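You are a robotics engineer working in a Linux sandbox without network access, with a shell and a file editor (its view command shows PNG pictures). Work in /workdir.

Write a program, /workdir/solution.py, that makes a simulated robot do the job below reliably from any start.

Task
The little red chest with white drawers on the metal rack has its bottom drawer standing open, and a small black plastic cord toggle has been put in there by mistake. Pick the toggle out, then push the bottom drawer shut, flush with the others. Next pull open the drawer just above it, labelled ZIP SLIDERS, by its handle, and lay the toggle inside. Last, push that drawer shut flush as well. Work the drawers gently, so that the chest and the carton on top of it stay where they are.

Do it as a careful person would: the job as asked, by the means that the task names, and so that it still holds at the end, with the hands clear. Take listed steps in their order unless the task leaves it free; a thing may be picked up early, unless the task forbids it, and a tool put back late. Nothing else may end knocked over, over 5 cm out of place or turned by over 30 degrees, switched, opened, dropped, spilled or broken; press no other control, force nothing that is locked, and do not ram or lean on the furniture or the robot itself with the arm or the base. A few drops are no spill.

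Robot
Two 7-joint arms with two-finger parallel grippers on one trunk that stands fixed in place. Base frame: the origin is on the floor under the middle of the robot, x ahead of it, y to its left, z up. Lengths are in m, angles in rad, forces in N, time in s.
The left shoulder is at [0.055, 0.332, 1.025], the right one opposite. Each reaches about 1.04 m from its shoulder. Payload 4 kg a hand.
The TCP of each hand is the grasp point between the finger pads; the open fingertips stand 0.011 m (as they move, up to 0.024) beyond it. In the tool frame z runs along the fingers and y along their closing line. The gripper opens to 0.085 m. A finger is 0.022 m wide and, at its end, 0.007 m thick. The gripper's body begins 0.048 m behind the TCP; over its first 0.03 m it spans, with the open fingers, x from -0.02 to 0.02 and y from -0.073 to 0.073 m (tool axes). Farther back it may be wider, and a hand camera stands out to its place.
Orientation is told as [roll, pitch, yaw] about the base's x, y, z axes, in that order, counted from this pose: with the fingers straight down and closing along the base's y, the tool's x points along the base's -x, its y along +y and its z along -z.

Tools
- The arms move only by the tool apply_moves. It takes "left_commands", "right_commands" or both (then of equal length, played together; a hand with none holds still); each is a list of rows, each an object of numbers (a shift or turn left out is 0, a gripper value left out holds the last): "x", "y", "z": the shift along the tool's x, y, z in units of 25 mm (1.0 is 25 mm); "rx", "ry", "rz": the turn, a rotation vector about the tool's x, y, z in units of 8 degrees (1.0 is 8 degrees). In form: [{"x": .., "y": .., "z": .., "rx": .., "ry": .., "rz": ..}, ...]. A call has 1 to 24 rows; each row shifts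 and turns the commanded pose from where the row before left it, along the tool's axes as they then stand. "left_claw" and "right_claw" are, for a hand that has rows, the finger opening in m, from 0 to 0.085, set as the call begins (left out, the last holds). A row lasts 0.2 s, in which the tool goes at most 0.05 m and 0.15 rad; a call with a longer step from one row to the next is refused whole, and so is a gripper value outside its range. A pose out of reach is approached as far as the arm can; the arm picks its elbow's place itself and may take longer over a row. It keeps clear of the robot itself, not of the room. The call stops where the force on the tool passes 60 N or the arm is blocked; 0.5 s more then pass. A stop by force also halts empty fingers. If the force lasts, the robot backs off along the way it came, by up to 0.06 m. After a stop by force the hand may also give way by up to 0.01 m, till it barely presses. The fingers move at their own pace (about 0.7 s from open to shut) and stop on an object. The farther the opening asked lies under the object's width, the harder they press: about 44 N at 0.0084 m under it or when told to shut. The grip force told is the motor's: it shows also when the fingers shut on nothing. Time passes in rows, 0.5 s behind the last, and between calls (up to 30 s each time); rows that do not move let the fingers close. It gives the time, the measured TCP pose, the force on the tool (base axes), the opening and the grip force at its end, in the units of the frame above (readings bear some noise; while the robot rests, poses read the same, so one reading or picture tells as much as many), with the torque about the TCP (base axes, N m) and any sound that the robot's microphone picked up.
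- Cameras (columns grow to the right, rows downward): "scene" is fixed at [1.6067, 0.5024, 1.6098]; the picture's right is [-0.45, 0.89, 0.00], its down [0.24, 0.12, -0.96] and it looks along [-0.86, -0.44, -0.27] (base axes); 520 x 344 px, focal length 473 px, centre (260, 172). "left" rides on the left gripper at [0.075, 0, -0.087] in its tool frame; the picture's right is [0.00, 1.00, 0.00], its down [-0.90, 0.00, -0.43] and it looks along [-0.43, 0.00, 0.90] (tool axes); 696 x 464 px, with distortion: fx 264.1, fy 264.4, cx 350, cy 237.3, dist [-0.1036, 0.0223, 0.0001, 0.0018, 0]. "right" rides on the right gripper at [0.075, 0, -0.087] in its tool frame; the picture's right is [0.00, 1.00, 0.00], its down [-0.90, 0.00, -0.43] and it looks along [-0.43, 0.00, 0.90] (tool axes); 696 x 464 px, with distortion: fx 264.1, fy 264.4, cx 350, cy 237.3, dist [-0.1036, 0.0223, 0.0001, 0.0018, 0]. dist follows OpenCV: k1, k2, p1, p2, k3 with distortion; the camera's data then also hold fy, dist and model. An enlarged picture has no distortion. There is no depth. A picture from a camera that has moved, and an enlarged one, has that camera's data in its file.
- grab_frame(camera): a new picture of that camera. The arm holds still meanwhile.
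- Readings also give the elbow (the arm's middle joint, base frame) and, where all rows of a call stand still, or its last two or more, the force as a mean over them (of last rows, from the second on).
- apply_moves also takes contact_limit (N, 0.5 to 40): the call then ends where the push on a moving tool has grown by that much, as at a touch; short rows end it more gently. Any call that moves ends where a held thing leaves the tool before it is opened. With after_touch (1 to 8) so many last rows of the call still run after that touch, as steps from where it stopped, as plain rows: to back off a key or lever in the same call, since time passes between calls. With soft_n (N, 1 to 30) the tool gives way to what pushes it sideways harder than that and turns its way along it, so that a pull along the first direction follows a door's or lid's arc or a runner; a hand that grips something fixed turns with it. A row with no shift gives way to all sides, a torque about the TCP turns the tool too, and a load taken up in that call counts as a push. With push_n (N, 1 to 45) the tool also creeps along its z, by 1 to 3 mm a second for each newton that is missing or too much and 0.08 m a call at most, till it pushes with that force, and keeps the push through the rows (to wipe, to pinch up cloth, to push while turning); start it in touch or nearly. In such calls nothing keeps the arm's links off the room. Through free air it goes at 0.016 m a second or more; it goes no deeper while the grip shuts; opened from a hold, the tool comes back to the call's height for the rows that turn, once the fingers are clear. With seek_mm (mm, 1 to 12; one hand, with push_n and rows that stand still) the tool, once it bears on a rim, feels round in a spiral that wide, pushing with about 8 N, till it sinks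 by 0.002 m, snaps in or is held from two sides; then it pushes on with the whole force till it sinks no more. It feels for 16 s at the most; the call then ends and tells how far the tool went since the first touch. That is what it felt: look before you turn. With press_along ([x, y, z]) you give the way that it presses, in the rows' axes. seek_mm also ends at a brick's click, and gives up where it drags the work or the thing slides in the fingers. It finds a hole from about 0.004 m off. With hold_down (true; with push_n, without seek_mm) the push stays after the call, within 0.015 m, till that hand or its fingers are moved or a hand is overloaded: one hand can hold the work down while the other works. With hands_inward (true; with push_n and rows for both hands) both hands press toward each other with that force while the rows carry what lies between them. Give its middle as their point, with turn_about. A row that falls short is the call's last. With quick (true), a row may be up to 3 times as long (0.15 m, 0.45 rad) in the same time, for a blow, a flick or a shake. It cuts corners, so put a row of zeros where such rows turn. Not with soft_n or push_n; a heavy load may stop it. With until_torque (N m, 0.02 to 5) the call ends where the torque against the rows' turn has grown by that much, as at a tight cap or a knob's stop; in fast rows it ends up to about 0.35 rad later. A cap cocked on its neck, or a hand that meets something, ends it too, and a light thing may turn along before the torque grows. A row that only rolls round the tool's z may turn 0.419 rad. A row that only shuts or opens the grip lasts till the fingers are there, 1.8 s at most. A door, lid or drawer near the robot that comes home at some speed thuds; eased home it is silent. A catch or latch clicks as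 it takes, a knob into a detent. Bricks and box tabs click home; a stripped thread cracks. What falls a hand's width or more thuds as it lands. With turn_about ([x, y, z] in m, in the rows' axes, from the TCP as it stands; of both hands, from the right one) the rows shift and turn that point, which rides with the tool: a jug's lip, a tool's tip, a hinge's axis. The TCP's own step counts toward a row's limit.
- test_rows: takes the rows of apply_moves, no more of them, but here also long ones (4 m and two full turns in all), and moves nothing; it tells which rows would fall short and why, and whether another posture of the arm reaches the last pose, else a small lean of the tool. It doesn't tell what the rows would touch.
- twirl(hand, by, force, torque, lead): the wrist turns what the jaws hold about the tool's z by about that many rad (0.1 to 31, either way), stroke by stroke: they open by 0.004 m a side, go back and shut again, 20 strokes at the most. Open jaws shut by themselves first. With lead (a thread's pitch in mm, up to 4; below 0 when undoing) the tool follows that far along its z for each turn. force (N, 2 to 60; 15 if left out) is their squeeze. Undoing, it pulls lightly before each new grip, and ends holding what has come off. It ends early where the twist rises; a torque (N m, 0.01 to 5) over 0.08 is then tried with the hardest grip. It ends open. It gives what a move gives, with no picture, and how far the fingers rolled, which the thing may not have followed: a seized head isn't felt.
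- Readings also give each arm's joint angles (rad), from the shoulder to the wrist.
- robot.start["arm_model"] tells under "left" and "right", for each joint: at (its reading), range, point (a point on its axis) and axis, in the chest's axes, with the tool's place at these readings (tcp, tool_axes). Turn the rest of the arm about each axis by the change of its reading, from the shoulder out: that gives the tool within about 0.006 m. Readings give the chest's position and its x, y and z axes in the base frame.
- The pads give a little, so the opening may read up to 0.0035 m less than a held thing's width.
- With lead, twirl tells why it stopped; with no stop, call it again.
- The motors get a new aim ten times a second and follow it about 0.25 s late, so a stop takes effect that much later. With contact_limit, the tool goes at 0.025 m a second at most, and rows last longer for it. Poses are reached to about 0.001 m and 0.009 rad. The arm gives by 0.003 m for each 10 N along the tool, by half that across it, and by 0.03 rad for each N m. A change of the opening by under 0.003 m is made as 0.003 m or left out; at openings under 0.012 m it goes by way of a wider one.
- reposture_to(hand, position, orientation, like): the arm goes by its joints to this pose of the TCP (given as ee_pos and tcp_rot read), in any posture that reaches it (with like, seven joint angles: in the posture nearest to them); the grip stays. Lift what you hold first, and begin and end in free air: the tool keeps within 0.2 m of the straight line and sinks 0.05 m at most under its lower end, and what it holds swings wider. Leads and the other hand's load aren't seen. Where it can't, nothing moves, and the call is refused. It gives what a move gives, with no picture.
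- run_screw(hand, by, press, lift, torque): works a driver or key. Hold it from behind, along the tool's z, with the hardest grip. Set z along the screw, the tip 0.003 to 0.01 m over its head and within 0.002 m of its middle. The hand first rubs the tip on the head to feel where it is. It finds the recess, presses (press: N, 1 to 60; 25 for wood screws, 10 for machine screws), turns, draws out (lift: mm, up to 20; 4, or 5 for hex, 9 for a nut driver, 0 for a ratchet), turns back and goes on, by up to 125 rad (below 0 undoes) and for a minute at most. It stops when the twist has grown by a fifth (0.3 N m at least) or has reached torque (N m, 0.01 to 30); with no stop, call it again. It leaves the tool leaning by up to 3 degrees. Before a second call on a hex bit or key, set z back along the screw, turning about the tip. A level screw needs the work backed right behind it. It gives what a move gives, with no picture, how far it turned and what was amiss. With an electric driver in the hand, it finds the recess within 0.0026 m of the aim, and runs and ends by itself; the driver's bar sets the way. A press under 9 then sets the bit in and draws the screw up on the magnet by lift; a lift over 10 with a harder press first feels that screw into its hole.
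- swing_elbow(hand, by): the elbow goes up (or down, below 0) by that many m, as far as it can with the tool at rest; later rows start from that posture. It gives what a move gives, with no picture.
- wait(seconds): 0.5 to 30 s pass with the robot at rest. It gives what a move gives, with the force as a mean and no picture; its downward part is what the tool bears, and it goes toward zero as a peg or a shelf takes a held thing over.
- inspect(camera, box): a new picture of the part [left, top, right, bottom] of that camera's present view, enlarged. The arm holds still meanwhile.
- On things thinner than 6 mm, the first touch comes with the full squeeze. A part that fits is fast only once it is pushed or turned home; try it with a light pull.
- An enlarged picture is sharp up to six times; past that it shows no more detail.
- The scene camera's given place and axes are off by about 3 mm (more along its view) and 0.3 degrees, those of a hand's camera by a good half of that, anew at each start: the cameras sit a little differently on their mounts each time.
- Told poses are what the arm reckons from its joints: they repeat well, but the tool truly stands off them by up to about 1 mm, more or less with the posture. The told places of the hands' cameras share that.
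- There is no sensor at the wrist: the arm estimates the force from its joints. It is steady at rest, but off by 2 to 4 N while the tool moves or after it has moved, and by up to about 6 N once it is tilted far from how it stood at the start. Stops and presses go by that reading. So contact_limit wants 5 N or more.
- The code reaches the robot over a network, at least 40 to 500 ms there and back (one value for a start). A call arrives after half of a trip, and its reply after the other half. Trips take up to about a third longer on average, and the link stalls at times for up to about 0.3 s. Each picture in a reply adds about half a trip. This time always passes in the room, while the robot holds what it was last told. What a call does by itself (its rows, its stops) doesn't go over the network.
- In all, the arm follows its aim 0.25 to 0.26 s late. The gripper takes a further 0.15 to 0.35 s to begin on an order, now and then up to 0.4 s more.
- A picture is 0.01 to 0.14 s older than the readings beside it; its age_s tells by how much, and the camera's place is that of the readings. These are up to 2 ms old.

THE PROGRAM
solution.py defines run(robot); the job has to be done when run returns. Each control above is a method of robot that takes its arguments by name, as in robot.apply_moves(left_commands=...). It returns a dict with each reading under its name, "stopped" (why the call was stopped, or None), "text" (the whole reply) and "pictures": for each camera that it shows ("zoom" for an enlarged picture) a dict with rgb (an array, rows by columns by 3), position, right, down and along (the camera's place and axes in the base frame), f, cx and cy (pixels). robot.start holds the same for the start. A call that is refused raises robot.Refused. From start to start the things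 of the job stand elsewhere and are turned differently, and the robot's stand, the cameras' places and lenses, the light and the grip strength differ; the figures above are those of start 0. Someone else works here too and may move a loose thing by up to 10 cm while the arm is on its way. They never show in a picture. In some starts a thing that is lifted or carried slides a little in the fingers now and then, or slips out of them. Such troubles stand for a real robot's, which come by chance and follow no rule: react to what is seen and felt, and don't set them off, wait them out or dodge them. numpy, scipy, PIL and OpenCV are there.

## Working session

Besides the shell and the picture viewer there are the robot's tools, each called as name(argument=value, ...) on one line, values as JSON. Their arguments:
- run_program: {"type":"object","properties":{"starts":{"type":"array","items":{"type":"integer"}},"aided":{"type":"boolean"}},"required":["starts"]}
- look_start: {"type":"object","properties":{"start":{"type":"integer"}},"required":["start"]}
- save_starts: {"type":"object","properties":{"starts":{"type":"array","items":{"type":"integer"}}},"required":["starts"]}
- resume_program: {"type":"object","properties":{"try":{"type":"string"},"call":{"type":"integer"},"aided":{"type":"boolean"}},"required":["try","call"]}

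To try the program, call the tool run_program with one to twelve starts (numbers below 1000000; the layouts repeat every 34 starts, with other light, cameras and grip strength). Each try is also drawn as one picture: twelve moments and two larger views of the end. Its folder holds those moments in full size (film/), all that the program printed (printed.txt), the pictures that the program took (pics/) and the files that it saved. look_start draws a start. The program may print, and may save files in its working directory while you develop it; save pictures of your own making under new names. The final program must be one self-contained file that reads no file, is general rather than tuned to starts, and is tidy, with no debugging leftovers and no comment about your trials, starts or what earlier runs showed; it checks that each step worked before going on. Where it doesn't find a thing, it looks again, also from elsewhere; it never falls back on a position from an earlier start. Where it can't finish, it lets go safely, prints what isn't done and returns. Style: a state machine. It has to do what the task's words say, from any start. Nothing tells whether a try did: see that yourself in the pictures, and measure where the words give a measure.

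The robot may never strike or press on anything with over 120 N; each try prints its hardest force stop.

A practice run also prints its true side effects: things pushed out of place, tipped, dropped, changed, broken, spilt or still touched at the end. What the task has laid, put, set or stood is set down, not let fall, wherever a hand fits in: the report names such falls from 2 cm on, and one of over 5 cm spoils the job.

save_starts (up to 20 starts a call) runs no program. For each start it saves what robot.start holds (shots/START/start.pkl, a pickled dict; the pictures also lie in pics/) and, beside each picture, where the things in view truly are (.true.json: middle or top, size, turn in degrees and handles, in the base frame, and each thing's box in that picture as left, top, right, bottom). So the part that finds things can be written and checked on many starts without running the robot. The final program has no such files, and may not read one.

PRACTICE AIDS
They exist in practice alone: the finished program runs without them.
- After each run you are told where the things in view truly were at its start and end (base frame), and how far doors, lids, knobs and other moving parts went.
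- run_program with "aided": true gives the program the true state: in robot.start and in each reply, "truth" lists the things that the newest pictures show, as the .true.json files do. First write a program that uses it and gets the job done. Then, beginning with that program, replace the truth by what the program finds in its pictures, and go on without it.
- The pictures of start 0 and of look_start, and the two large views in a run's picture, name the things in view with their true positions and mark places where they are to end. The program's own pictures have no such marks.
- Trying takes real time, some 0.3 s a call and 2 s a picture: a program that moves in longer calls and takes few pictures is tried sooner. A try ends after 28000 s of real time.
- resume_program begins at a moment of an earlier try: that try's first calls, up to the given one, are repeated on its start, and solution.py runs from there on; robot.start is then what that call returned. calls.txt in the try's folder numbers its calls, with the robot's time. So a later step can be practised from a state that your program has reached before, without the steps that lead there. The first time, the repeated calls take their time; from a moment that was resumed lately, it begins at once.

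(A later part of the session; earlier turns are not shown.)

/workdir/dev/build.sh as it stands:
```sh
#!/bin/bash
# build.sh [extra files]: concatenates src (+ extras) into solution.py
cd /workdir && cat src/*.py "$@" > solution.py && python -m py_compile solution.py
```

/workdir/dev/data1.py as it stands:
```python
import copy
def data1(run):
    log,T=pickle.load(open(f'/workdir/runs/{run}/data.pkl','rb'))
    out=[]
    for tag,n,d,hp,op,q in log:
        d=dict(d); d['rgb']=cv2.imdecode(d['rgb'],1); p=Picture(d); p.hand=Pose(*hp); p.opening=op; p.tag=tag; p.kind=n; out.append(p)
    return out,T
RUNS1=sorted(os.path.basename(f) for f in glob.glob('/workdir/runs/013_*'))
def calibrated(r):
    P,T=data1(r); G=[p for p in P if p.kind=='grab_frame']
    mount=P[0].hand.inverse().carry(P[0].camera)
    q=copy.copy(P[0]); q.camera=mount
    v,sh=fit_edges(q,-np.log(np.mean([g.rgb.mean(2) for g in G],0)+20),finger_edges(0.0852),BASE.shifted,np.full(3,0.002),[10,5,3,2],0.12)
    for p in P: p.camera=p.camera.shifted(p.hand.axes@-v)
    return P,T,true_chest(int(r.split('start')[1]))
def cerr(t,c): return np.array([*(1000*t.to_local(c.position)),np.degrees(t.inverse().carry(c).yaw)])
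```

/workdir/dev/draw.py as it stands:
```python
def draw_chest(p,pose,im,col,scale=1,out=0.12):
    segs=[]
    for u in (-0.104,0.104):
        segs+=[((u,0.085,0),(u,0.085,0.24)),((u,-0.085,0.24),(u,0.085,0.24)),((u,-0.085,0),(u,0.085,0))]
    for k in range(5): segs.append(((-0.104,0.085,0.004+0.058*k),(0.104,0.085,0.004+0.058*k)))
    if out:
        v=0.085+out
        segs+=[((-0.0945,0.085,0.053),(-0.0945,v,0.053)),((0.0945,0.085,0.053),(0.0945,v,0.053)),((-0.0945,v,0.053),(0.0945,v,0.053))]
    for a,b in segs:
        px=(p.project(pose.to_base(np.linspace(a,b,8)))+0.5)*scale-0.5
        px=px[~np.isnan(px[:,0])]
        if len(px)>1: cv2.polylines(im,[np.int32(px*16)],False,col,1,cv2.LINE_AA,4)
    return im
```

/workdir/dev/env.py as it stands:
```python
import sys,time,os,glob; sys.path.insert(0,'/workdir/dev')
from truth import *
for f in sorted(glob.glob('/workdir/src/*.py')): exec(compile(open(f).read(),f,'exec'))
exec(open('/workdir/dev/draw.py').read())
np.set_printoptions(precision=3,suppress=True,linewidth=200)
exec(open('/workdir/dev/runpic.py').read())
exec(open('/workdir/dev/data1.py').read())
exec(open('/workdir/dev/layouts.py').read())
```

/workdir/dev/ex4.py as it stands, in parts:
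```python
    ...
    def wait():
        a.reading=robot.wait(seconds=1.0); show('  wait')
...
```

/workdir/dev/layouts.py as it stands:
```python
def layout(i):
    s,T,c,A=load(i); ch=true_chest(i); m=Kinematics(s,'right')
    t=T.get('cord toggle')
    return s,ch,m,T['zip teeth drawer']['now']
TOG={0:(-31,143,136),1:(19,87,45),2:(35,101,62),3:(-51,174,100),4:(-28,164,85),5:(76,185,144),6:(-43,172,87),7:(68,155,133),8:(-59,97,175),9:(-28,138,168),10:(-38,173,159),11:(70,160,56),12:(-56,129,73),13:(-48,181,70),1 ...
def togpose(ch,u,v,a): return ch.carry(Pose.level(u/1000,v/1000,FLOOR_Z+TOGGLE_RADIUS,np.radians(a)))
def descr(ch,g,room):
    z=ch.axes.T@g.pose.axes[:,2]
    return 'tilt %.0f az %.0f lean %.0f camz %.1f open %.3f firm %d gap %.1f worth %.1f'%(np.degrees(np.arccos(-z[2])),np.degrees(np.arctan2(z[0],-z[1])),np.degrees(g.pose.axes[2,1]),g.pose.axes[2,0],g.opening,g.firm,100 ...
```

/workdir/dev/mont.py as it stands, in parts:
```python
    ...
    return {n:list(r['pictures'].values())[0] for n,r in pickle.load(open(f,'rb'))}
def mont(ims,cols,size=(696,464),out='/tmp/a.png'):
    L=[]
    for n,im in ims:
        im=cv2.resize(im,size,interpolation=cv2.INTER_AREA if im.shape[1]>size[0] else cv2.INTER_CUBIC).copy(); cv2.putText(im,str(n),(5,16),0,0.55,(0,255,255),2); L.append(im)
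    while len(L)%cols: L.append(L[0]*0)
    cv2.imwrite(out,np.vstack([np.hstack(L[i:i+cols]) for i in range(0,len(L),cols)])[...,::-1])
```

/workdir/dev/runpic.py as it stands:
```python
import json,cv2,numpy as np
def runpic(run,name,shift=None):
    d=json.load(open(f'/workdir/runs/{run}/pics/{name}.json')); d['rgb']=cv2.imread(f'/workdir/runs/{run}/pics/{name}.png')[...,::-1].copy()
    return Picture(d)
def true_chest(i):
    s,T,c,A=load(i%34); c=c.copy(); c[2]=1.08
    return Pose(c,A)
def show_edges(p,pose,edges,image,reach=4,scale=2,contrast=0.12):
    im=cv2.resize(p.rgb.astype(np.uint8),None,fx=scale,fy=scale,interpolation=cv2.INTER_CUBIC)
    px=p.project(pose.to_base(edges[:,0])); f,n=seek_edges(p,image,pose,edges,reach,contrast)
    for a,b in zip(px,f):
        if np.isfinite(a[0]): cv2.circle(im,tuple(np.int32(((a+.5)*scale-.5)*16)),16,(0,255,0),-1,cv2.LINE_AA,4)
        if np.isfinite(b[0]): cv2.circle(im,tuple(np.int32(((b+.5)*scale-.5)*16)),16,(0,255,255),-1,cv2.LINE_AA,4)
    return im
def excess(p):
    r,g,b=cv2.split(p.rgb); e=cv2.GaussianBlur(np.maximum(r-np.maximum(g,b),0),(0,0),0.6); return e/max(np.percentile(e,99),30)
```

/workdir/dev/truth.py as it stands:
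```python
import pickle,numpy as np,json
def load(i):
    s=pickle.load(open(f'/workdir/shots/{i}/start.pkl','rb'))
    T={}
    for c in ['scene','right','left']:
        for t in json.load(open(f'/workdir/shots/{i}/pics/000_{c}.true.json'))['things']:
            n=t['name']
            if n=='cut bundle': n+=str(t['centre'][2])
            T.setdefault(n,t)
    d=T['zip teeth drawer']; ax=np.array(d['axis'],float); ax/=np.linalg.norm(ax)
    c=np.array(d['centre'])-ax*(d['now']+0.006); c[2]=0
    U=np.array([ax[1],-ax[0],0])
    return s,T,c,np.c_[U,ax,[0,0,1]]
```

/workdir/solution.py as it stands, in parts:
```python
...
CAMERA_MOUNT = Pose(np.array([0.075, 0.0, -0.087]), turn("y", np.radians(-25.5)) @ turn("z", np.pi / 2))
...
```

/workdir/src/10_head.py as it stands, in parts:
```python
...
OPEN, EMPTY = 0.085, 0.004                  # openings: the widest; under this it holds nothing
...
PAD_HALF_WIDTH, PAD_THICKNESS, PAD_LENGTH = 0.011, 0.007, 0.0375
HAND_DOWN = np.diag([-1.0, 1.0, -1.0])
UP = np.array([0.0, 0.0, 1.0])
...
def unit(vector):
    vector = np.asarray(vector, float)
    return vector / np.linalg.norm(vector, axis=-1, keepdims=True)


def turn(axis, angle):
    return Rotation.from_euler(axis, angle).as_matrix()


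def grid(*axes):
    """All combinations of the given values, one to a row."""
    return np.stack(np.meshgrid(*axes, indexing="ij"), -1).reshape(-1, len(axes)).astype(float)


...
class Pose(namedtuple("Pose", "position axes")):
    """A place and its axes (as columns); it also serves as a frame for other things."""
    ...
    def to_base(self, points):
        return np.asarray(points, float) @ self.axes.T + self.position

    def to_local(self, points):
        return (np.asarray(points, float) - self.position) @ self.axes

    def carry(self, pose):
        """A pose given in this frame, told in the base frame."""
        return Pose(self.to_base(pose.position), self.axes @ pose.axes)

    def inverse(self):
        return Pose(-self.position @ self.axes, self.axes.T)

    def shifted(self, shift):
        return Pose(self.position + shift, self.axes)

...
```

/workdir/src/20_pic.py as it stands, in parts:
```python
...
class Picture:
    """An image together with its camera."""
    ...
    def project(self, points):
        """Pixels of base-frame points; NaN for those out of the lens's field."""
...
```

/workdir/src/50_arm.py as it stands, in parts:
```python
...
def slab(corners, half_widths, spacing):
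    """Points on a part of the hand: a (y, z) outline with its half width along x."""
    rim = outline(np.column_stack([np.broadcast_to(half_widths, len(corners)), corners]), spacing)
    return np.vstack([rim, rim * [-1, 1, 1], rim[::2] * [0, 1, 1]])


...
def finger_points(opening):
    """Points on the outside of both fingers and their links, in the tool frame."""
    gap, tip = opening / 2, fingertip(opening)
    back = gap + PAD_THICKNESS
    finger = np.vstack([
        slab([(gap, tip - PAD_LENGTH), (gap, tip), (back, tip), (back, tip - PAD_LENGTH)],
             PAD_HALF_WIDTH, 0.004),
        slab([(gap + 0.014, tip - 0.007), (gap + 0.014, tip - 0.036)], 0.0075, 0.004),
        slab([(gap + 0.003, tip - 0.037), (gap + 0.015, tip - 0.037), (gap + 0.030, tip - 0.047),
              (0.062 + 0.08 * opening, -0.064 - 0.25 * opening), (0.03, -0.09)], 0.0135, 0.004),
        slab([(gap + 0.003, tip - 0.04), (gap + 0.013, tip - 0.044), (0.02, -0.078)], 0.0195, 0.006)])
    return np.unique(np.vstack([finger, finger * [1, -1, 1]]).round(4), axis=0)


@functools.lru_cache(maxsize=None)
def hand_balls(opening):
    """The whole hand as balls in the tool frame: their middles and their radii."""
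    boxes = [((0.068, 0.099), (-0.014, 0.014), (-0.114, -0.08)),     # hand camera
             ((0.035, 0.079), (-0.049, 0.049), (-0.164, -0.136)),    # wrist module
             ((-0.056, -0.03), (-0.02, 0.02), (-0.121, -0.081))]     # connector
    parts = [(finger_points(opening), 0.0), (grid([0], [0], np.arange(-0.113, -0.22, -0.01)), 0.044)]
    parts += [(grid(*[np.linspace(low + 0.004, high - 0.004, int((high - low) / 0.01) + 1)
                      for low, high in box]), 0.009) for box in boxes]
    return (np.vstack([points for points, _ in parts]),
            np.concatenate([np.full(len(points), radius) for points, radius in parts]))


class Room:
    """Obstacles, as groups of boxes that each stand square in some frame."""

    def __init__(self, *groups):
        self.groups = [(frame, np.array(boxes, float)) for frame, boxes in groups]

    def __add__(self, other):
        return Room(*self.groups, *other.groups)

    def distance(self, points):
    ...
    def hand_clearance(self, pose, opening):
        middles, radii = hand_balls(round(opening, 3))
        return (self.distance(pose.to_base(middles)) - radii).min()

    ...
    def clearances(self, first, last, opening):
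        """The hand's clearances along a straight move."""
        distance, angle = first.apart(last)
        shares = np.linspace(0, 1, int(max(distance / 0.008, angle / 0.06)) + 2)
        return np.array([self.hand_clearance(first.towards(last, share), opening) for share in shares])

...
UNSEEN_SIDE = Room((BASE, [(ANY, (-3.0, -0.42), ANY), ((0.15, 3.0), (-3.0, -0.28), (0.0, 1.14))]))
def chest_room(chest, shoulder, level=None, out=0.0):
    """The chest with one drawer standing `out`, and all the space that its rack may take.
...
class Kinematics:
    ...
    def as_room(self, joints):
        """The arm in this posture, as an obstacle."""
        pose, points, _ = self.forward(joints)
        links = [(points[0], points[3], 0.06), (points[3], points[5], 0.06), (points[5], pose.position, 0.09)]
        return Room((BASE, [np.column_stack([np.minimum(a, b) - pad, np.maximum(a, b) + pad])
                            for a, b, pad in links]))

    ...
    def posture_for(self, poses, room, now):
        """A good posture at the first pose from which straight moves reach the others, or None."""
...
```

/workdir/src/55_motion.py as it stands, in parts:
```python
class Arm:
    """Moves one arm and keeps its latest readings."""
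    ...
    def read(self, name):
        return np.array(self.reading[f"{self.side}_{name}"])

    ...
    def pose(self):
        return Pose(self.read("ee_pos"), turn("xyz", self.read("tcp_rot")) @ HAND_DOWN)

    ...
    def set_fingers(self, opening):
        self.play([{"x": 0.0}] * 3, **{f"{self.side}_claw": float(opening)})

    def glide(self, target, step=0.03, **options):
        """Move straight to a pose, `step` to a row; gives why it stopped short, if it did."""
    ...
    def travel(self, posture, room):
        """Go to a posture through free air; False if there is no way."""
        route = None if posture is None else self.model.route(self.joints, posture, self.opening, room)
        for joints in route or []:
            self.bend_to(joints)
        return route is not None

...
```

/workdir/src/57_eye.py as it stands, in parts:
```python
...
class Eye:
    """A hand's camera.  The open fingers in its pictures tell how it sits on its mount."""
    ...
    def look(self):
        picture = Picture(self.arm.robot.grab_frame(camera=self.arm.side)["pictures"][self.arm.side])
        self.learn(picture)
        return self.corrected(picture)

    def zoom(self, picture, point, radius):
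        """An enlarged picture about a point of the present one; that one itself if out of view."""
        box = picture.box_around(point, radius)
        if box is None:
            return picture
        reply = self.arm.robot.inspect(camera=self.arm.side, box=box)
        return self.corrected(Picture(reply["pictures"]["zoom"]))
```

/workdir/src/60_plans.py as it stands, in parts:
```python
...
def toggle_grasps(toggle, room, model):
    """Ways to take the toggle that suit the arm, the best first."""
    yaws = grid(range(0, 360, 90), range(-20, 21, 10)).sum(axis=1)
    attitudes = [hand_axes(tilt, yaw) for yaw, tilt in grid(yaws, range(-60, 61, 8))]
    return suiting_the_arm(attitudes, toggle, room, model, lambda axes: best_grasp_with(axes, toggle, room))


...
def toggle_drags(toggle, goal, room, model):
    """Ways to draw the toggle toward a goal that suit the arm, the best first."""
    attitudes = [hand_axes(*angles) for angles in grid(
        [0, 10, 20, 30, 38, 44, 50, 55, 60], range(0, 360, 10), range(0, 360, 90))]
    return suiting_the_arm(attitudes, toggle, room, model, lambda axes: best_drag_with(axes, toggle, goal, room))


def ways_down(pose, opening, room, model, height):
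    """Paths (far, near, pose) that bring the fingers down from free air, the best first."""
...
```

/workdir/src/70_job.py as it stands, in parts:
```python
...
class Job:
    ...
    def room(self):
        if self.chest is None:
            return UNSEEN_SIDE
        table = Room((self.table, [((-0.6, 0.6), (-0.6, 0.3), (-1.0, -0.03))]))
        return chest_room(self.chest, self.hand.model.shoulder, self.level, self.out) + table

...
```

```bash
cd /workdir && cat > /tmp/t6.py <<'EOF'
exec(open('/workdir/dev/env.py').read())
def ways2(pose, opening, room, model, height):
    sideways = unit(pose.axes[:, 1] * [1, 1, 0])
    ways = [UP + slant * turn("z", bearing) @ sideways
            for slant, bearing in np.vstack([[0, 0], grid([0.3, 0.6, 1.0, 1.5], np.radians(range(0, 360, 45)))])]
    near = max((pose.shifted(0.013 * way) for way in ways if opening < EMPTY or abs(way @ sideways) < 0.01),
               key=lambda end: (room.clearances(pose, end, opening).clip(max=0.008).mean()
                                + 0.001 * unit(pose.position - end.position) @ pose.axes[:, 2]))
    res=[]
    for share in (0,0.25,0.5,0.75):
        axes=Rotation.from_rotvec(share*np.cross(pose.axes[:,2],-UP)).as_matrix()@pose.axes
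        best=-9
        for way in ways:
            far = Pose(near.position+(height + 0.005) * way,axes)
            gaps = room.clearances(near, far, opening)
            if gaps[-1] > 0.015: best=max(best,gaps.min())
        res.append(round(1000*best,1))
    return round(1000*room.clearances(pose,near,opening).min(),1),res
for i,(u,v,a) in [(21,TOG[21]),(28,TOG[28]),(2,(0,86,0))]:
    s,ch,m,out=layout(i); room=chest_room(ch,m.shoulder,0,out); tg=togpose(ch,u,v,a)
    print(i,ch.to_local(m.shoulder))
    for d in toggle_drags(tg,ch.to_base((0,0.145,0.019)),room,m)[:6]:
        z=ch.axes.T@d.pose.axes[:,2]
        print('  tilt %.0f az %.0f xz %.1f yz %.1f gap %.1f move %s'%(np.degrees(np.arccos(-z[2])),np.degrees(np.arctan2(z[0],-z[1])),*d.pose.axes[2,:2],1000*room.hand_clearance(d.pose,0),(1000*d.stroke@ch.axes).round()[:2]),ways2(d.pose,0.0,room,m,0.05),ways2(d.pose.shifted(d.stroke),0.0,room,m,0.05))
EOF
python /tmp/t6.py | sed 's/np.float64//g'
```

```text
21 [-0.44   0.263 -0.055]
  tilt 55 az 34 xz -0.0 yz 0.8 gap 4.3 move [-2.  8.] ((4.2), [(0.4), (1.3), (1.5), (1.2)]) ((6.5), [(1.6), (2.2), (2.0), (2.3)])
  tilt 60 az -36 xz 0.0 yz -0.9 gap 4.5 move [7. 3.] ((3.4), [(-1.0), (1.3), (1.7), (1.4)]) ((4.2), [(-0.2), (0.2), (1.4), (1.9)])
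  tilt 60 az -36 xz -0.0 yz 0.9 gap 4.5 move [7. 3.] ((3.4), [(-1.0), (1.3), (0.8), (1.4)]) ((4.2), [(-0.2), (0.2), (1.4), (1.9)])
  tilt 60 az 44 xz -0.0 yz 0.9 gap 4.3 move [1. 8.] ((4.3), [(0.9), (2.3), (3.1), (4.0)]) ((4.4), [(0.7), (2.4), (3.0), (3.8)])
  tilt 60 az 34 xz -0.0 yz 0.9 gap 4.8 move [7. 3.] ((3.1), [(-1.0), (-0.5), (1.0), (0.0)]) ((4.0), [(-0.8), (-0.0), (0.3), (1.1)])
  tilt 55 az 44 xz -0.0 yz 0.8 gap 3.7 move [-2.  8.] ((3.7), [(3.1), (3.2), (4.5), (4.5)]) ((6.4), [(2.9), (4.1), (4.0), (4.1)])
28 [-0.54   0.323 -0.055]
  tilt 60 az -23 xz 0.0 yz -0.9 gap 3.1 move [7. 4.] ((2.7), [(0.2), (1.0), (1.1), (0.1)]) ((2.7), [(-0.4), (0.5), (0.2), (-0.5)])
  tilt 60 az -23 xz -0.0 yz 0.9 gap 3.1 move [7. 4.] ((2.7), [(0.2), (1.0), (1.1), (0.1)]) ((2.7), [(-0.4), (0.5), (0.2), (-0.5)])
  tilt 60 az 37 xz -0.0 yz 0.9 gap 2.7 move [-10.  12.] ((2.7), [(-0.6), (-0.1), (0.3), (1.8)]) ((2.9), [(-0.9), (-1.0), (1.6), (1.8)])
  tilt 55 az -23 xz 0.0 yz -0.8 gap 3.3 move [5. 6.] ((2.6), [(1.5), (2.6), (2.6), (0.6)]) ((2.9), [(1.6), (2.2), (2.7), (1.6)])
  tilt 55 az -23 xz -0.0 yz 0.8 gap 3.3 move [5. 6.] ((2.6), [(1.5), (2.6), (2.6), (0.6)]) ((2.9), [(1.6), (2.2), (2.7), (1.6)])
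  tilt 60 az 17 xz 0.0 yz -0.9 gap 2.3 move [-7.  4.] ((1.7), [(-1.4), (-1.2), (-1.3), (-1.0)]) ((2.0), [(-1.2), (-1.4), (-1.4), (-1.0)])
2 [-0.54   0.247 -0.055]
  tilt 60 az 40 xz -0.0 yz 0.9 gap 2.8 move [ 0. 16.] ((2.8), [(-0.1), (0.3), (1.5), (1.9)]) ((2.8), [(-0.2), (1.1), (1.1), (2.2)])
  tilt 60 az 30 xz -0.0 yz 0.9 gap 3.1 move [0. 8.] ((2.8), [(-0.3), (-0.2), (1.1), (1.8)]) ((3.4), [(-0.2), (0.7), (1.7), (1.8)])
  tilt 60 az 20 xz 0.0 yz -0.9 gap 2.0 move [-7.  4.] ((2.0), [(-1.5), (-1.3), (-0.6), (-0.3)]) ((2.2), [(-1.4), (-1.1), (-0.8), (-0.5)])
  tilt 60 az 20 xz -0.0 yz 0.9 gap 2.0 move [-7.  4.] ((2.0), [(-1.0), (0.1), (-0.6), (-0.3)]) ((2.2), [(-1.0), (-0.4), (0.0), (-0.5)])
  tilt 60 az -20 xz 0.0 yz -0.9 gap 2.0 move [7. 4.] ((2.0), [(-1.0), (0.1), (0.0), (-0.3)]) ((2.2), [(-1.0), (-0.4), (0.0), (-0.5)])
  tilt 60 az -20 xz -0.0 yz 0.9 gap 2.0 move [7. 4.] ((2.0), [(-1.0), (0.1), (0.0), (-0.3)]) ((2.2), [(-1.0), (-0.4), (0.0), (-0.5)])
```

```bash
cd /workdir && cat > /tmp/t7.py <<'EOF'
exec(open('/workdir/dev/env.py').read())
cases=[(i,(u,93,a)) for i,u in ((28,0),(21,-12),(2,12),(8,0),(5,0)) for a in (0,30,60,90,135)]+[(2,(-78,93,0)),(8,(78,93,0)),(8,(84,97,90))]
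for i,(u,v,a) in cases[int(sys.argv[1])::2]:
    s,ch,m,out=layout(i); t0=time.time(); out=0.127
    room=chest_room(ch,m.shoulder,0,out); tg=togpose(ch,u,v,a); line='%2d %s'%(i,(u,v,a))
    def ok(L):
        for k,g in enumerate(L[:25]):
            for path in ways_down(g.pose,g.opening,room,m,0.05)[:3]:
                if m.posture_for(path,room,m.rest) is not None: return k,g
        return len(L),None
    for k in range(5):
        n,g=ok([g for g in toggle_grasps(tg,room,m) if g.firm])
        if g: line+=' | %d pinch %.1f'%(n,1000*room.hand_clearance(g.pose,g.opening)); break
        n,d=ok(toggle_drags(tg,ch.to_base((0,0.145,0.019)),room,m))
        if not d: line+=' | NO DRAG %d'%n; break
        z=ch.axes.T@d.pose.axes[:,2]
        line+=' | %d drag t%.0f az%.0f xz%.1f gap %.1f %s'%(n,np.degrees(np.arccos(-z[2])),np.degrees(np.arctan2(z[0],-z[1])),d.pose.axes[2,0],1000*room.hand_clearance(d.pose,0),(1000*d.stroke@ch.axes).round()[:2])
        tg=tg.shifted(d.stroke)
    print(line,'%.0fs'%(time.time()-t0),flush=True)
EOF
(python /tmp/t7.py 0 > /tmp/o0 & python /tmp/t7.py 1 > /tmp/o1; wait); sort -n /tmp/o0 /tmp/o1
```

```text
 2 (-78, 93, 0) | 2 drag t38 az0 xz-0.0 gap 5.1 [37. 25.] | 0 pinch 7.1 4s
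 2 (12, 93, 0) | NO DRAG 21 7s
 2 (12, 93, 135) | 7 drag t50 az-5 xz0.0 gap 4.2 [-8.  2.] | 0 drag t60 az45 xz-0.0 gap 4.1 [-1. 16.] | 0 pinch 3.9 9s
 2 (12, 93, 30) | 8 drag t50 az-10 xz0.0 gap 4.7 [-8.  2.] | 7 drag t60 az50 xz-0.0 gap 2.6 [ 7. 27.] | 0 pinch 10.0 10s
 2 (12, 93, 60) | 11 drag t50 az-0 xz0.0 gap 5.4 [-8.  2.] | 8 drag t50 az-0 xz0.0 gap 4.3 [-7.  3.] | 0 pinch 2.5 12s
 2 (12, 93, 90) | 0 pinch 3.0 0s
 5 (0, 93, 0) | 2 drag t60 az-50 xz0.0 gap 3.2 [-10.  26.] | 0 pinch 15.2 4s
 5 (0, 93, 135) | 1 drag t60 az-45 xz0.0 gap 4.4 [ 0. 16.] | 0 pinch 4.1 4s
 5 (0, 93, 30) | 2 drag t55 az-40 xz0.0 gap 7.3 [0. 8.] | 0 pinch 2.3 4s
 5 (0, 93, 60) | 2 drag t55 az-40 xz0.0 gap 6.2 [-10.  12.] | 0 pinch 3.8 4s
 5 (0, 93, 90) | 0 pinch 3.0 0s
 8 (0, 93, 0) | 1 drag t60 az50 xz-0.0 gap 3.2 [10. 26.] | 0 pinch 11.3 3s
 8 (0, 93, 135) | 0 drag t60 az45 xz-0.0 gap 4.4 [ 0. 16.] | 0 pinch 4.1 3s
 8 (0, 93, 30) | 1 drag t60 az50 xz-0.0 gap 3.2 [10. 26.] | 0 pinch 7.9 3s
 8 (0, 93, 60) | 5 drag t60 az50 xz-0.0 gap 3.2 [10. 26.] | 0 pinch 5.7 4s
 8 (0, 93, 90) | 1 drag t55 az40 xz-0.0 gap 5.5 [0. 8.] | 0 pinch 2.6 3s
 8 (78, 93, 0) | 0 drag t55 az40 xz-0.0 gap 4.5 [-37.  25.] | 0 pinch 6.7 3s
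 8 (84, 97, 90) | NO DRAG 0 1s
21 (-12, 93, 0) | 3 drag t55 az40 xz-0.0 gap 4.1 [ 4. 16.] | 0 pinch 6.8 4s
21 (-12, 93, 135) | 1 drag t50 az35 xz-0.0 gap 6.1 [ 4. 16.] | 0 pinch 4.5 5s
21 (-12, 93, 30) | 4 drag t55 az40 xz-0.0 gap 5.5 [ 9. 13.] | 0 pinch 3.6 5s
21 (-12, 93, 60) | 1 drag t55 az40 xz-0.0 gap 7.0 [ 9. 13.] | 0 pinch 5.0 4s
21 (-12, 93, 90) | 0 pinch 3.0 0s
28 (0, 93, 0) | NO DRAG 26 8s
28 (0, 93, 135) | 0 drag t60 az45 xz-0.0 gap 4.4 [ 0. 16.] | 0 pinch 3.2 4s
28 (0, 93, 30) | 19 drag t50 az-0 xz0.0 gap 2.6 [5. 6.] | 0 pinch 2.4 8s
28 (0, 93, 60) | 20 drag t55 az40 xz-0.0 gap 2.7 [ 0. 16.] | 0 pinch 7.8 9s
28 (0, 93, 90) | 0 pinch 3.0 0s
```

```bash
cd /workdir && cat dev/ex2.py | head -40; ls runs/003_start0/pics runs/004_start0/pics runs/005_start9/pics runs/006_start9/pics| head -80
```

```text
def run(robot):
    T={t['name']:t for t in robot.start['truth']}
    d=T['zip teeth drawer']; c=np.array(d['centre'])-[0,0.126,0]; c[2]=0; S=[]
    def keep(r,name):
        S.append((name,r)); return r
    a=Arm(robot);K=Kin(robot.start); sc=robot.start['pictures']['scene']
    p,R=a.pose()
    r=a.go(p+[0.0,0.12,0],Rot.from_euler("z",-0.3*np.sign(a.last["right_joint angles"][6])*-1).as_matrix()@R)
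    P=np.array([0.55,-0.12,1.12]); view=unit(P+[0,0,0.07]-sc['position'])
    z=unit(np.array([0,0,-1.])-view*(view@[0,0,-1.]))
    for name,x,w in [('side',np.cross(z,view),0.03),('front',-view,0.03),('front0',-view,0.0),('back',-np.cross(z,view),0.03)]:
        R=tool(z,x)
        if name=='side': look(a,K,P,R)
        a.go(P,R,right_claw=w); a.last=robot.wait(seconds=1)
        px=project(sc,P-0.07*z)[0]
        keep(robot.inspect(camera='scene',box=[int(px[0]-105),int(px[1]-70),int(px[0]+105),int(px[1]+70)]),name)
    look(a,K,c+[-0.08,0.33,1.2],ori(65,20))
    a.go(c+[-0.045,0.25,1.125],ori(65,20),right_claw=0.0)
    pic=keep(robot.grab_frame(camera='right'),'pre')
    v=0.25
    while v>0.098:
        v-=0.012 if v>0.125 else 0.002
        a.go(c+[-0.045,v,1.125],ori(65,20),step=0.004)
        r=robot.wait(seconds=0.5); print('   ',round(v,4),np.round(np.array(r['right_ee_pos'])-c,4),r['right_ft_force'],[l for l in a.last['text'].split('\n') if 'sound' in l or 'hear' in l])
        if v<0.125:
            r=robot.grab_frame(camera='scene'); print('      ',[(t['name'][:10],t['centre'],t.get('now')) for t in r['truth'] if t['name'] in('little chest','zip teeth drawer')])
    a.go(c+[-0.045,0.25,1.2],ori(65,20))
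    keep(robot.grab_frame(camera='right'),'post')
    pickle.dump(S,open('ex.pkl','wb'))
runs/003_start0/pics:
000_left.json
000_left.png
000_right.json
000_right.png
000_scene.json
000_scene.png
001_zoom.json
001_zoom.png
002_zoom.json
002_zoom.png
005_right.json
005_right.png
007_zoom.json
007_zoom.png
008_zoom.json
008_zoom.png
010_right.json
010_right.png
011_zoom.json
011_zoom.png
012_zoom.json
012_zoom.png
015_right.json
015_right.png
016_zoom.json
016_zoom.png
017_zoom.json
017_zoom.png

runs/004_start0/pics:
000_left.json
000_left.png
000_right.json
000_right.png
000_scene.json
000_scene.png
004_right.json
004_right.png
005_zoom.json
005_zoom.png
006_zoom.json
006_zoom.png
007_zoom.json
007_zoom.png
010_right.json
010_right.png
011_zoom.json
011_zoom.png
012_zoom.json
012_zoom.png
013_zoom.json
013_zoom.png
016_right.json
016_right.png
017_zoom.json
017_zoom.png
018_zoom.json
018_zoom.png
019_zoom.json
019_zoom.png
023_right.json
023_right.png
024_zoom.json
024_zoom.png
025_zoom.json
025_zoom.png
026_zoom.json
026_zoom.png
030_right.json
030_right.png
032_zoom.json
032_zoom.png
033_zoom.json
033_zoom.png

runs/005_start9/pics:
000_left.json
000_left.png
000_right.json
```

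```bash
cd /workdir && cat > dev/ex5.py <<'EOF'


import pickle
def run(robot):
    R,L=Arm(robot,'right'),Arm(robot,'left'); eye=Eye(L); out=[]
    def go(a,pose):
        a.reading=robot.reposture_to(hand=a.side,position=pose.position.tolist(),orientation=Rotation.from_matrix(pose.axes@HAND_DOWN).as_euler('xyz').tolist())
    P=np.array([0.5,-0.08,1.1])
    cam=Pose(P+(0,0.42,0.08),np.column_stack([(-1,0,0),(0,0,-1),(0,-1,0)]).astype(float))
    R.glide(Pose(R.pose.position+(0.05,0.15,0),R.pose.axes))
    go(L,cam.carry(CAMERA_MOUNT.inverse()))
    for yaw,op in ((0,0.0),(0,0.036),(90,0.036),(90,0.0),(-90,0.0)):
        R.glide(Pose(P,turn('z',np.radians(yaw))@HAND_DOWN)); R.set_fingers(op); R.reading=robot.wait(seconds=1)
        p=eye.look(); z=eye.zoom(p,P+(0,0,0.08),0.12)
        out.append((z.__dict__|{'camera':tuple(z.camera)},tuple(R.pose),op))
    pickle.dump(out,open('hand.pkl','wb'))
EOF
dev/build.sh dev/ex5.py
```

```text
(no output)
```

run_program(starts=[0], aided=true)

```text
start 0: the program crashed; ended at 3 s after 2 calls; force stops 0; side effects: none; picture: runs/017_start0/film.png
truly, at the start (base frame, m): cord toggle middle [0.582, -0.387, 1.099], turned -134.0 degrees; zip teeth drawer middle [0.613, -0.404, 1.102], slid to 0.12 (shut 0.0, open 0.128); zip sliders drawer middle [0.613, -0.524, 1.16], slid to 0.0 (shut 0.0, open 0.128); pattern block middle [0.31, -0.595, 1.19], turned -180.0 degrees; cut bundle middle [0.13, -0.505, 1.125], turned -95.0 degrees; cut bundle middle [0.13, -0.505, 1.095], turned -90.0 degrees; zip pullers drawer middle [0.613, -0.524, 1.276], slid to 0.0 (shut 0.0, open 0.128); zip ends drawer middle [0.613, -0.524, 1.218], slid to 0.0 (shut 0.0, open 0.128); sealed carton middle [0.603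, -0.53, 1.37], turned -180.0 degrees; little chest middle [0.613, -0.53, 1.2], turned -180.0 degrees; bag of cords middle [0.511, -0.558, 1.61], turned -180.0 degrees
truly, at the end (base frame, m): zip teeth drawer middle [0.613, -0.404, 1.102], slid to 0.12 (shut 0.0, open 0.128); zip sliders drawer middle [0.613, -0.524, 1.16], slid to 0.0 (shut 0.0, open 0.128); zip pullers drawer middle [0.613, -0.524, 1.276], slid to 0.0 (shut 0.0, open 0.128); pattern block middle [0.31, -0.595, 1.19], turned -180.0 degrees; cut bundle middle [0.13, -0.505, 1.125], turned -95.0 degrees; zip ends drawer middle [0.613, -0.524, 1.218], slid to 0.0 (shut 0.0, open 0.128); sealed carton middle [0.603, -0.53, 1.37], turned -180.0 degrees; cut bundle middle [0.13, -0.505, 1.095], turned -90.0 degrees; little chest middle [0.613, -0.53, 1.2], turned -180.0 degrees
truly, parts that move: zip teeth drawer slides from 0 (shut) to 128 (open) mm: 120 at the start, 120 to 120 on the way, 120 at the end; zip sliders drawer slides from 0 (shut) to 128 (open) mm: 0 at the start, 0 to 0 on the way, 0 at the end; zip pullers drawer slides from 0 (shut) to 128 (open) mm: 0 at the start, 0 to 0 on the way, 0 at the end; zip ends drawer slides from 0 (shut) to 128 (open) mm: 0 at the start, 0 to 0 on the way, 0 at the end
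Traceback (most recent call last):
  File "solution.py", line 1411, in run
    go(L,cam.carry(CAMERA_MOUNT.inverse()))
    ~~^^^^^^^^^^^^^^^^^^^^^^^^^^^^^^^^^^^^^
  File "solution.py", line 1407, in go
    a.reading=robot.reposture_to(hand=a.side,position=pose.position.tolist(),orientation=Rotation.from_matrix(pose.axes@HAND_DOWN).as_euler('xyz').tolist())
              ~~~~~~~~~~~~~~~~~~^^^^^^^^^^^^^^^^^^^^^^^^^^^^^^^^^^^^^^^^^^^^^^^^^^^^^^^^^^^^^^^^^^^^^^^^^^^^^^^^^^^^^^^^^^^^^^^^^^^^^^^^^^^^^^^^^^^^^^^^^^^^
Refused: it found no way there; nothing moved
```

```bash
cd /workdir && python - <<'EOF'
p='dev/ex5.py'; s=open(p).read()
s=s.replace("    go(L,cam.carry(CAMERA_MOUNT.inverse()))\n","""    cam=Pose(P+(0,0.36,0.08),cam.axes)
    for roll in (0,90,-90,180):
        q=L.model.posture_for([Pose(cam.position,cam.axes@turn('z',np.radians(roll))).carry(CAMERA_MOUNT.inverse())],UNSEEN_SIDE,L.joints)
        if q is not None and L.travel(q,R.model.as_room(R.joints)): print(roll); break
""")
open(p,'w').write(s)
EOF
dev/build.sh dev/ex5.py
```

```text
(no output)
```

run_program(starts=[0], aided=true)

```text
start 0: the program crashed; ended at 8 s after 4 calls; force stops 0; side effects: none; picture: runs/018_start0/film.png
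truly, at the start (base frame, m): cord toggle middle [0.582, -0.387, 1.099], turned -134.0 degrees; zip teeth drawer middle [0.613, -0.404, 1.102], slid to 0.12 (shut 0.0, open 0.128); zip sliders drawer middle [0.613, -0.524, 1.16], slid to 0.0 (shut 0.0, open 0.128); pattern block middle [0.31, -0.595, 1.19], turned -180.0 degrees; cut bundle middle [0.13, -0.505, 1.125], turned -95.0 degrees; cut bundle middle [0.13, -0.505, 1.095], turned -90.0 degrees; zip pullers drawer middle [0.613, -0.524, 1.276], slid to 0.0 (shut 0.0, open 0.128); zip ends drawer middle [0.613, -0.524, 1.218], slid to 0.0 (shut 0.0, open 0.128); sealed carton middle [0.603, -0.53, 1.37], turned -180.0 degrees; little chest middle [0.613, -0.53, 1.2], turned -180.0 degrees; bag of cords middle [0.511, -0.558, 1.61], turned -180.0 degrees
truly, at the end (base frame, m): zip teeth drawer middle [0.613, -0.404, 1.102], slid to 0.12 (shut 0.0, open 0.128); zip sliders drawer middle [0.613, -0.524, 1.16], slid to 0.0 (shut 0.0, open 0.128); zip pullers drawer middle [0.613, -0.524, 1.276], slid to 0.0 (shut 0.0, open 0.128); pattern block middle [0.31, -0.595, 1.19], turned -180.0 degrees; cut bundle middle [0.13, -0.505, 1.125], turned -95.0 degrees; zip ends drawer middle [0.613, -0.524, 1.218], slid to 0.0 (shut 0.0, open 0.128); sealed carton middle [0.603, -0.53, 1.37], turned -180.0 degrees; cut bundle middle [0.13, -0.505, 1.095], turned -90.0 degrees; little chest middle [0.613, -0.53, 1.2], turned -180.0 degrees
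truly, parts that move: zip teeth drawer slides from 0 (shut) to 128 (open) mm: 120 at the start, 120 to 120 on the way, 120 at the end; zip sliders drawer slides from 0 (shut) to 128 (open) mm: 0 at the start, 0 to 0 on the way, 0 at the end; zip pullers drawer slides from 0 (shut) to 128 (open) mm: 0 at the start, 0 to 0 on the way, 0 at the end; zip ends drawer slides from 0 (shut) to 128 (open) mm: 0 at the start, 0 to 0 on the way, 0 at the end
Traceback (most recent call last):
  File "solution.py", line 1414, in run
    if q is not None and L.travel(q,R.model.as_room(R.joints)): print(roll); break
                         ~~~~~~~~^^^^^^^^^^^^^^^^^^^^^^^^^^^^^
  File "solution.py", line 817, in travel
    self.bend_to(joints)
    ~~~~~~~~~~~~^^^^^^^^
  File "solution.py", line 807, in bend_to
    self.reading = self.robot.reposture_to(
                   ~~~~~~~~~~~~~~~~~~~~~~~^
Refused: it found no way there; nothing moved
```

```bash
cd /workdir && cat > dev/ex5.py <<'EOF'


import pickle
def run(robot):
    R,L=Arm(robot,'right'),Arm(robot,'left'); eye=Eye(L); out=[]
    L.glide(L.pose.shifted((0.03,-0.15,0.2)))
    cam=L.pose.carry(CAMERA_MOUNT); a=cam.axes[:,2]; a=unit(a+(-0.25,0,0)); M=cam.position+0.36*a
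    z=np.array([0,1.,0]); base=Pose(M+0.06*z,np.column_stack([np.cross(a,z),a,z]))
    R.glide(R.pose.shifted((0.05,0.1,-0.1)))
    q=R.model.posture_for([base],UNSEEN_SIDE,R.joints); print(q, R.travel(q,UNSEEN_SIDE))
    for yaw,op in ((0,0.0),(0,0.036),(90,0.036),(90,0.0)):
        R.glide(Pose(base.position,base.axes@turn('z',np.radians(yaw)))); R.set_fingers(op); R.reading=robot.wait(seconds=1)
        p=eye.look(); z=eye.zoom(p,M,0.12)
        out.append((z.__dict__|{'camera':tuple(z.camera)},tuple(R.pose),op))
    pickle.dump(out,open('hand.pkl','wb'))
EOF
dev/build.sh dev/ex5.py
```

```text
(no output)
```

run_program(starts=[0], aided=true)

```text
start 0: the program ran to its end; ended at 50 s after 27 calls; force stops 0; side effects: none; picture: runs/019_start0/film.png
truly, at the start (base frame, m): cord toggle middle [0.582, -0.387, 1.099], turned -134.0 degrees; zip teeth drawer middle [0.613, -0.404, 1.102], slid to 0.12 (shut 0.0, open 0.128); zip sliders drawer middle [0.613, -0.524, 1.16], slid to 0.0 (shut 0.0, open 0.128); pattern block middle [0.31, -0.595, 1.19], turned -180.0 degrees; cut bundle middle [0.13, -0.505, 1.125], turned -95.0 degrees; cut bundle middle [0.13, -0.505, 1.095], turned -90.0 degrees; zip pullers drawer middle [0.613, -0.524, 1.276], slid to 0.0 (shut 0.0, open 0.128); zip ends drawer middle [0.613, -0.524, 1.218], slid to 0.0 (shut 0.0, open 0.128); sealed carton middle [0.603, -0.53, 1.37], turned -180.0 degrees; little chest middle [0.613, -0.53, 1.2], turned -180.0 degrees; bag of cords middle [0.511, -0.558, 1.61], turned -180.0 degrees
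truly, at the end (base frame, m): zip teeth drawer middle [0.613, -0.404, 1.102], slid to 0.12 (shut 0.0, open 0.128); zip sliders drawer middle [0.613, -0.524, 1.16], slid to 0.0 (shut 0.0, open 0.128)
truly, parts that move: zip teeth drawer slides from 0 (shut) to 128 (open) mm: 120 at the start, 120 to 120 on the way, 120 at the end; zip sliders drawer slides from 0 (shut) to 128 (open) mm: 0 at the start, 0 to 0 on the way, 0 at the end; zip pullers drawer slides from 0 (shut) to 128 (open) mm: 0 at the start, 0 to 0 on the way, 0 at the end; zip ends drawer slides from 0 (shut) to 128 (open) mm: 0 at the start, 0 to 0 on the way, 0 at the end
[ 1.168673    0.97081068  0.64671863  1.8621558  -2.46569403  1.61801794
  1.11147128] True
```

```bash
cd /workdir && cat > /tmp/t8.py <<'EOF'
exec(open('/workdir/dev/env.py').read())
D=pickle.load(open('runs/019_start0/hand.pkl','rb')); ims=[]
for k in (0,3):
    d,pose,op=D[k]; p=Picture.__new__(Picture); p.__dict__=dict(d); p.camera=Pose(*d['camera']); pose=Pose(*pose)
    print(pose.to_local(p.camera.position))
    S=5; zs=np.arange(-0.19,0.035,0.001/S); xs=np.arange(-0.07,0.07,0.001/S)
    g=grid(xs,[0],zs); 
    if k==3: g=g[:,[1,0,2]]
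    im=np.stack([np.nan_to_num(p.read(p.rgb[...,c],pose.to_base(g))).reshape(len(xs),-1) for c in range(3)],-1)
    im=np.uint8(255*(im/255)**0.55).copy()
    for x in range(-70,70,10): cv2.line(im,(0,(x+70)*S),(2000,(x+70)*S),(0,120,255),1); cv2.putText(im,str(x),(0,(x+70)*S),0,0.4,(255,255,0))
    for z in range(-190,35,10): cv2.line(im,((z+190)*S,0),((z+190)*S,2000),(0,120,255),1); cv2.putText(im,str(z),((z+190)*S,12),0,0.4,(255,255,0))
    for q in finger_points(op): cv2.circle(im,(int((q[2]+0.19)*1000*S),int((q[0 if k==0 else 1]+0.07)*1000*S)),1,(255,0,0),-1)
    ims.append(im)
cv2.imwrite('/tmp/a.png',np.vstack(ims)[...,::-1])
EOF
python /tmp/t8.py
```

```text
[ 0.003 -0.357 -0.062]
[-0.357 -0.003 -0.06 ]
```

View /tmp/a.png

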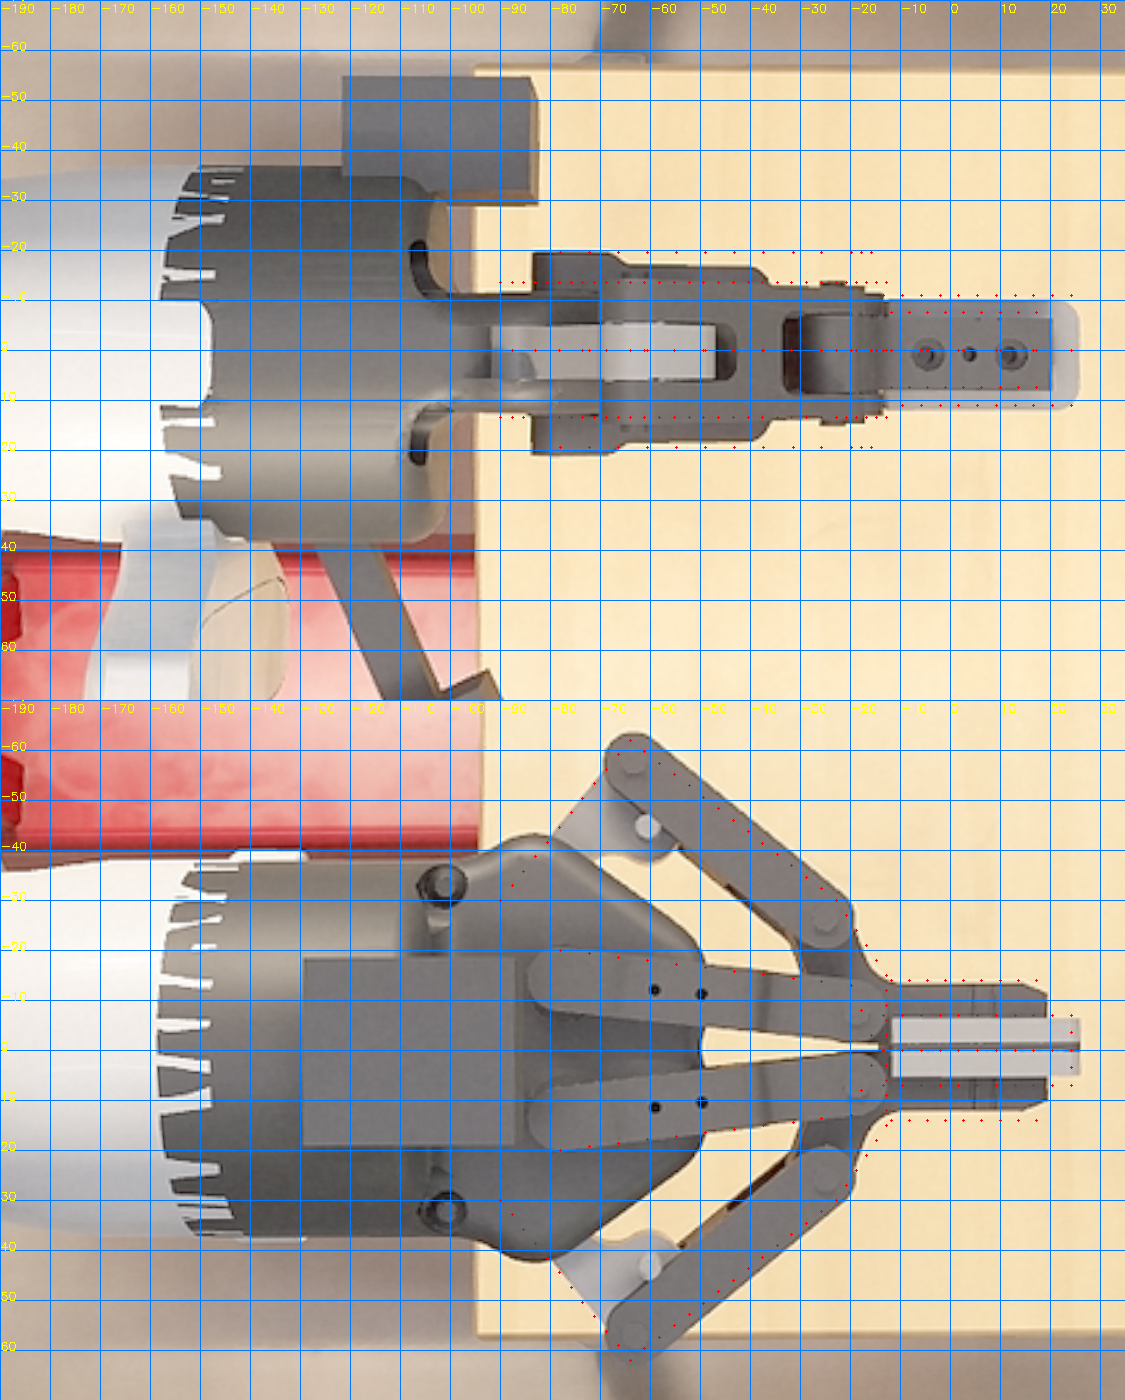

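```bash
cd /workdir && python - <<'EOF'
p='src/50_arm.py'; s=open(p).read()
a=s.index('    finger = np.vstack(['); b=s.index('class Room')
s=s[:a]+'''    finger = np.vstack([
        slab([(gap, tip - PAD_LENGTH), (gap, tip), (back, tip), (back, tip - PAD_LENGTH)],
             PAD_HALF_WIDTH, 0.004),
        slab([(gap + 0.012, tip - 0.006), (gap + 0.0135, tip - 0.011), (gap + 0.0135, tip - 0.036)], 0.0075, 0.004),
        slab([(gap + 0.003, tip - 0.037), (gap + 0.015, tip - 0.037), (gap + 0.030, tip - 0.046),
              (0.062 + 0.08 * opening, -0.062 - 0.25 * opening), (0.06 + 0.08 * opening, -0.068 - 0.25 * opening),
              (0.041, -0.087), (0.036, -0.1)], 0.0135, 0.004),
        slab([(gap + 0.002, tip - 0.04), (0.006, -0.07), (0.008, -0.082), (0.02, -0.082), (0.019, -0.07),
              (gap + 0.013, tip - 0.044)], [0.0135, 0.0195, 0.0195, 0.0195, 0.0195, 0.0135], 0.005)])
    return np.unique(np.vstack([finger, finger * [1, -1, 1]]).round(4), axis=0)


@functools.lru_cache(maxsize=None)
def hand_balls(opening):
    """The whole hand as balls in the tool frame: their middles and their radii."""
    boxes = [((0.062, 0.099), (-0.014, 0.014), (-0.114, -0.08), 0.012),      # hand camera
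             ((0.035, 0.079), (-0.049, 0.049), (-0.164, -0.125), 0.012),     # wrist module
             ((-0.053, -0.03), (-0.016, 0.016), (-0.12, -0.083), 0.007)]     # connector
    ring = np.radians(np.arange(0, 360, 15))
    parts = [(finger_points(opening), 0.0),
             (np.column_stack([0.029 * np.cos(ring), 0.029 * np.sin(ring), np.full(len(ring), -0.111)]), 0.01),
             (grid([0], [0], np.arange(-0.12, -0.18, -0.01) - 0.005), 0.039),
             (grid([0], [0], np.arange(-0.19, -0.23, -0.01)), 0.044)]
    for *box, radius in boxes:
        inset = 0.57 * radius
        parts.append((grid(*[np.linspace(low + inset, high - inset, int((high - low) / (2 * inset)) + 1)
                             for low, high in box]), radius))
    return (np.vstack([points for points, _ in parts]),
            np.concatenate([np.full(len(points), radius) for points, radius in parts]))


'''+s[b:]
open(p,'w').write(s)
EOF
cat > /tmp/t8.py <<'EOF'
exec(open('/workdir/dev/env.py').read())
D=pickle.load(open('runs/019_start0/hand.pkl','rb')); ims=[]
print(len(hand_balls(0.03)[0]))
for k in (1,2):
    d,pose,op=D[k]; p=Picture.__new__(Picture); p.__dict__=dict(d); p.camera=Pose(*d['camera']); pose=Pose(*pose)
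    S=2; im=cv2.resize(np.uint8(255*(p.rgb/255)**0.55),None,fx=S,fy=S,interpolation=cv2.INTER_CUBIC)
    M,R=hand_balls(op); px=(p.project(pose.to_base(M))+.5)*S; dist=p.camera.to_local(pose.to_base(M))[:,2]
    mask=np.zeros(im.shape[:2],np.uint8)
    for q,r,dd in zip(px,R,dist):
        if r==0: cv2.circle(im,tuple(np.int32(q)),1,(255,0,0),-1)
        else: cv2.circle(mask,tuple(np.int32(q)),int(r*p.focal[0]*S/dd),255,-1)
    cv2.drawContours(im,cv2.findContours(mask,cv2.RETR_LIST,cv2.CHAIN_APPROX_NONE)[0],-1,(0,160,255),1)
    ys,xs=np.nonzero(mask); ims.append(im[:,max(xs.min()-60,0):xs.max()+60] if abs(pose.axes[:,2]@p.camera.axes[:,1])>.5 else im[max(ys.min()-40,0):ys.max()+40])
cv2.imwrite('/tmp/a.png',(np.hstack(ims) if ims[0].shape[0]==ims[1].shape[0] else np.vstack(ims))[...,::-1])
EOF
python /tmp/t8.py
```

```text
759
```

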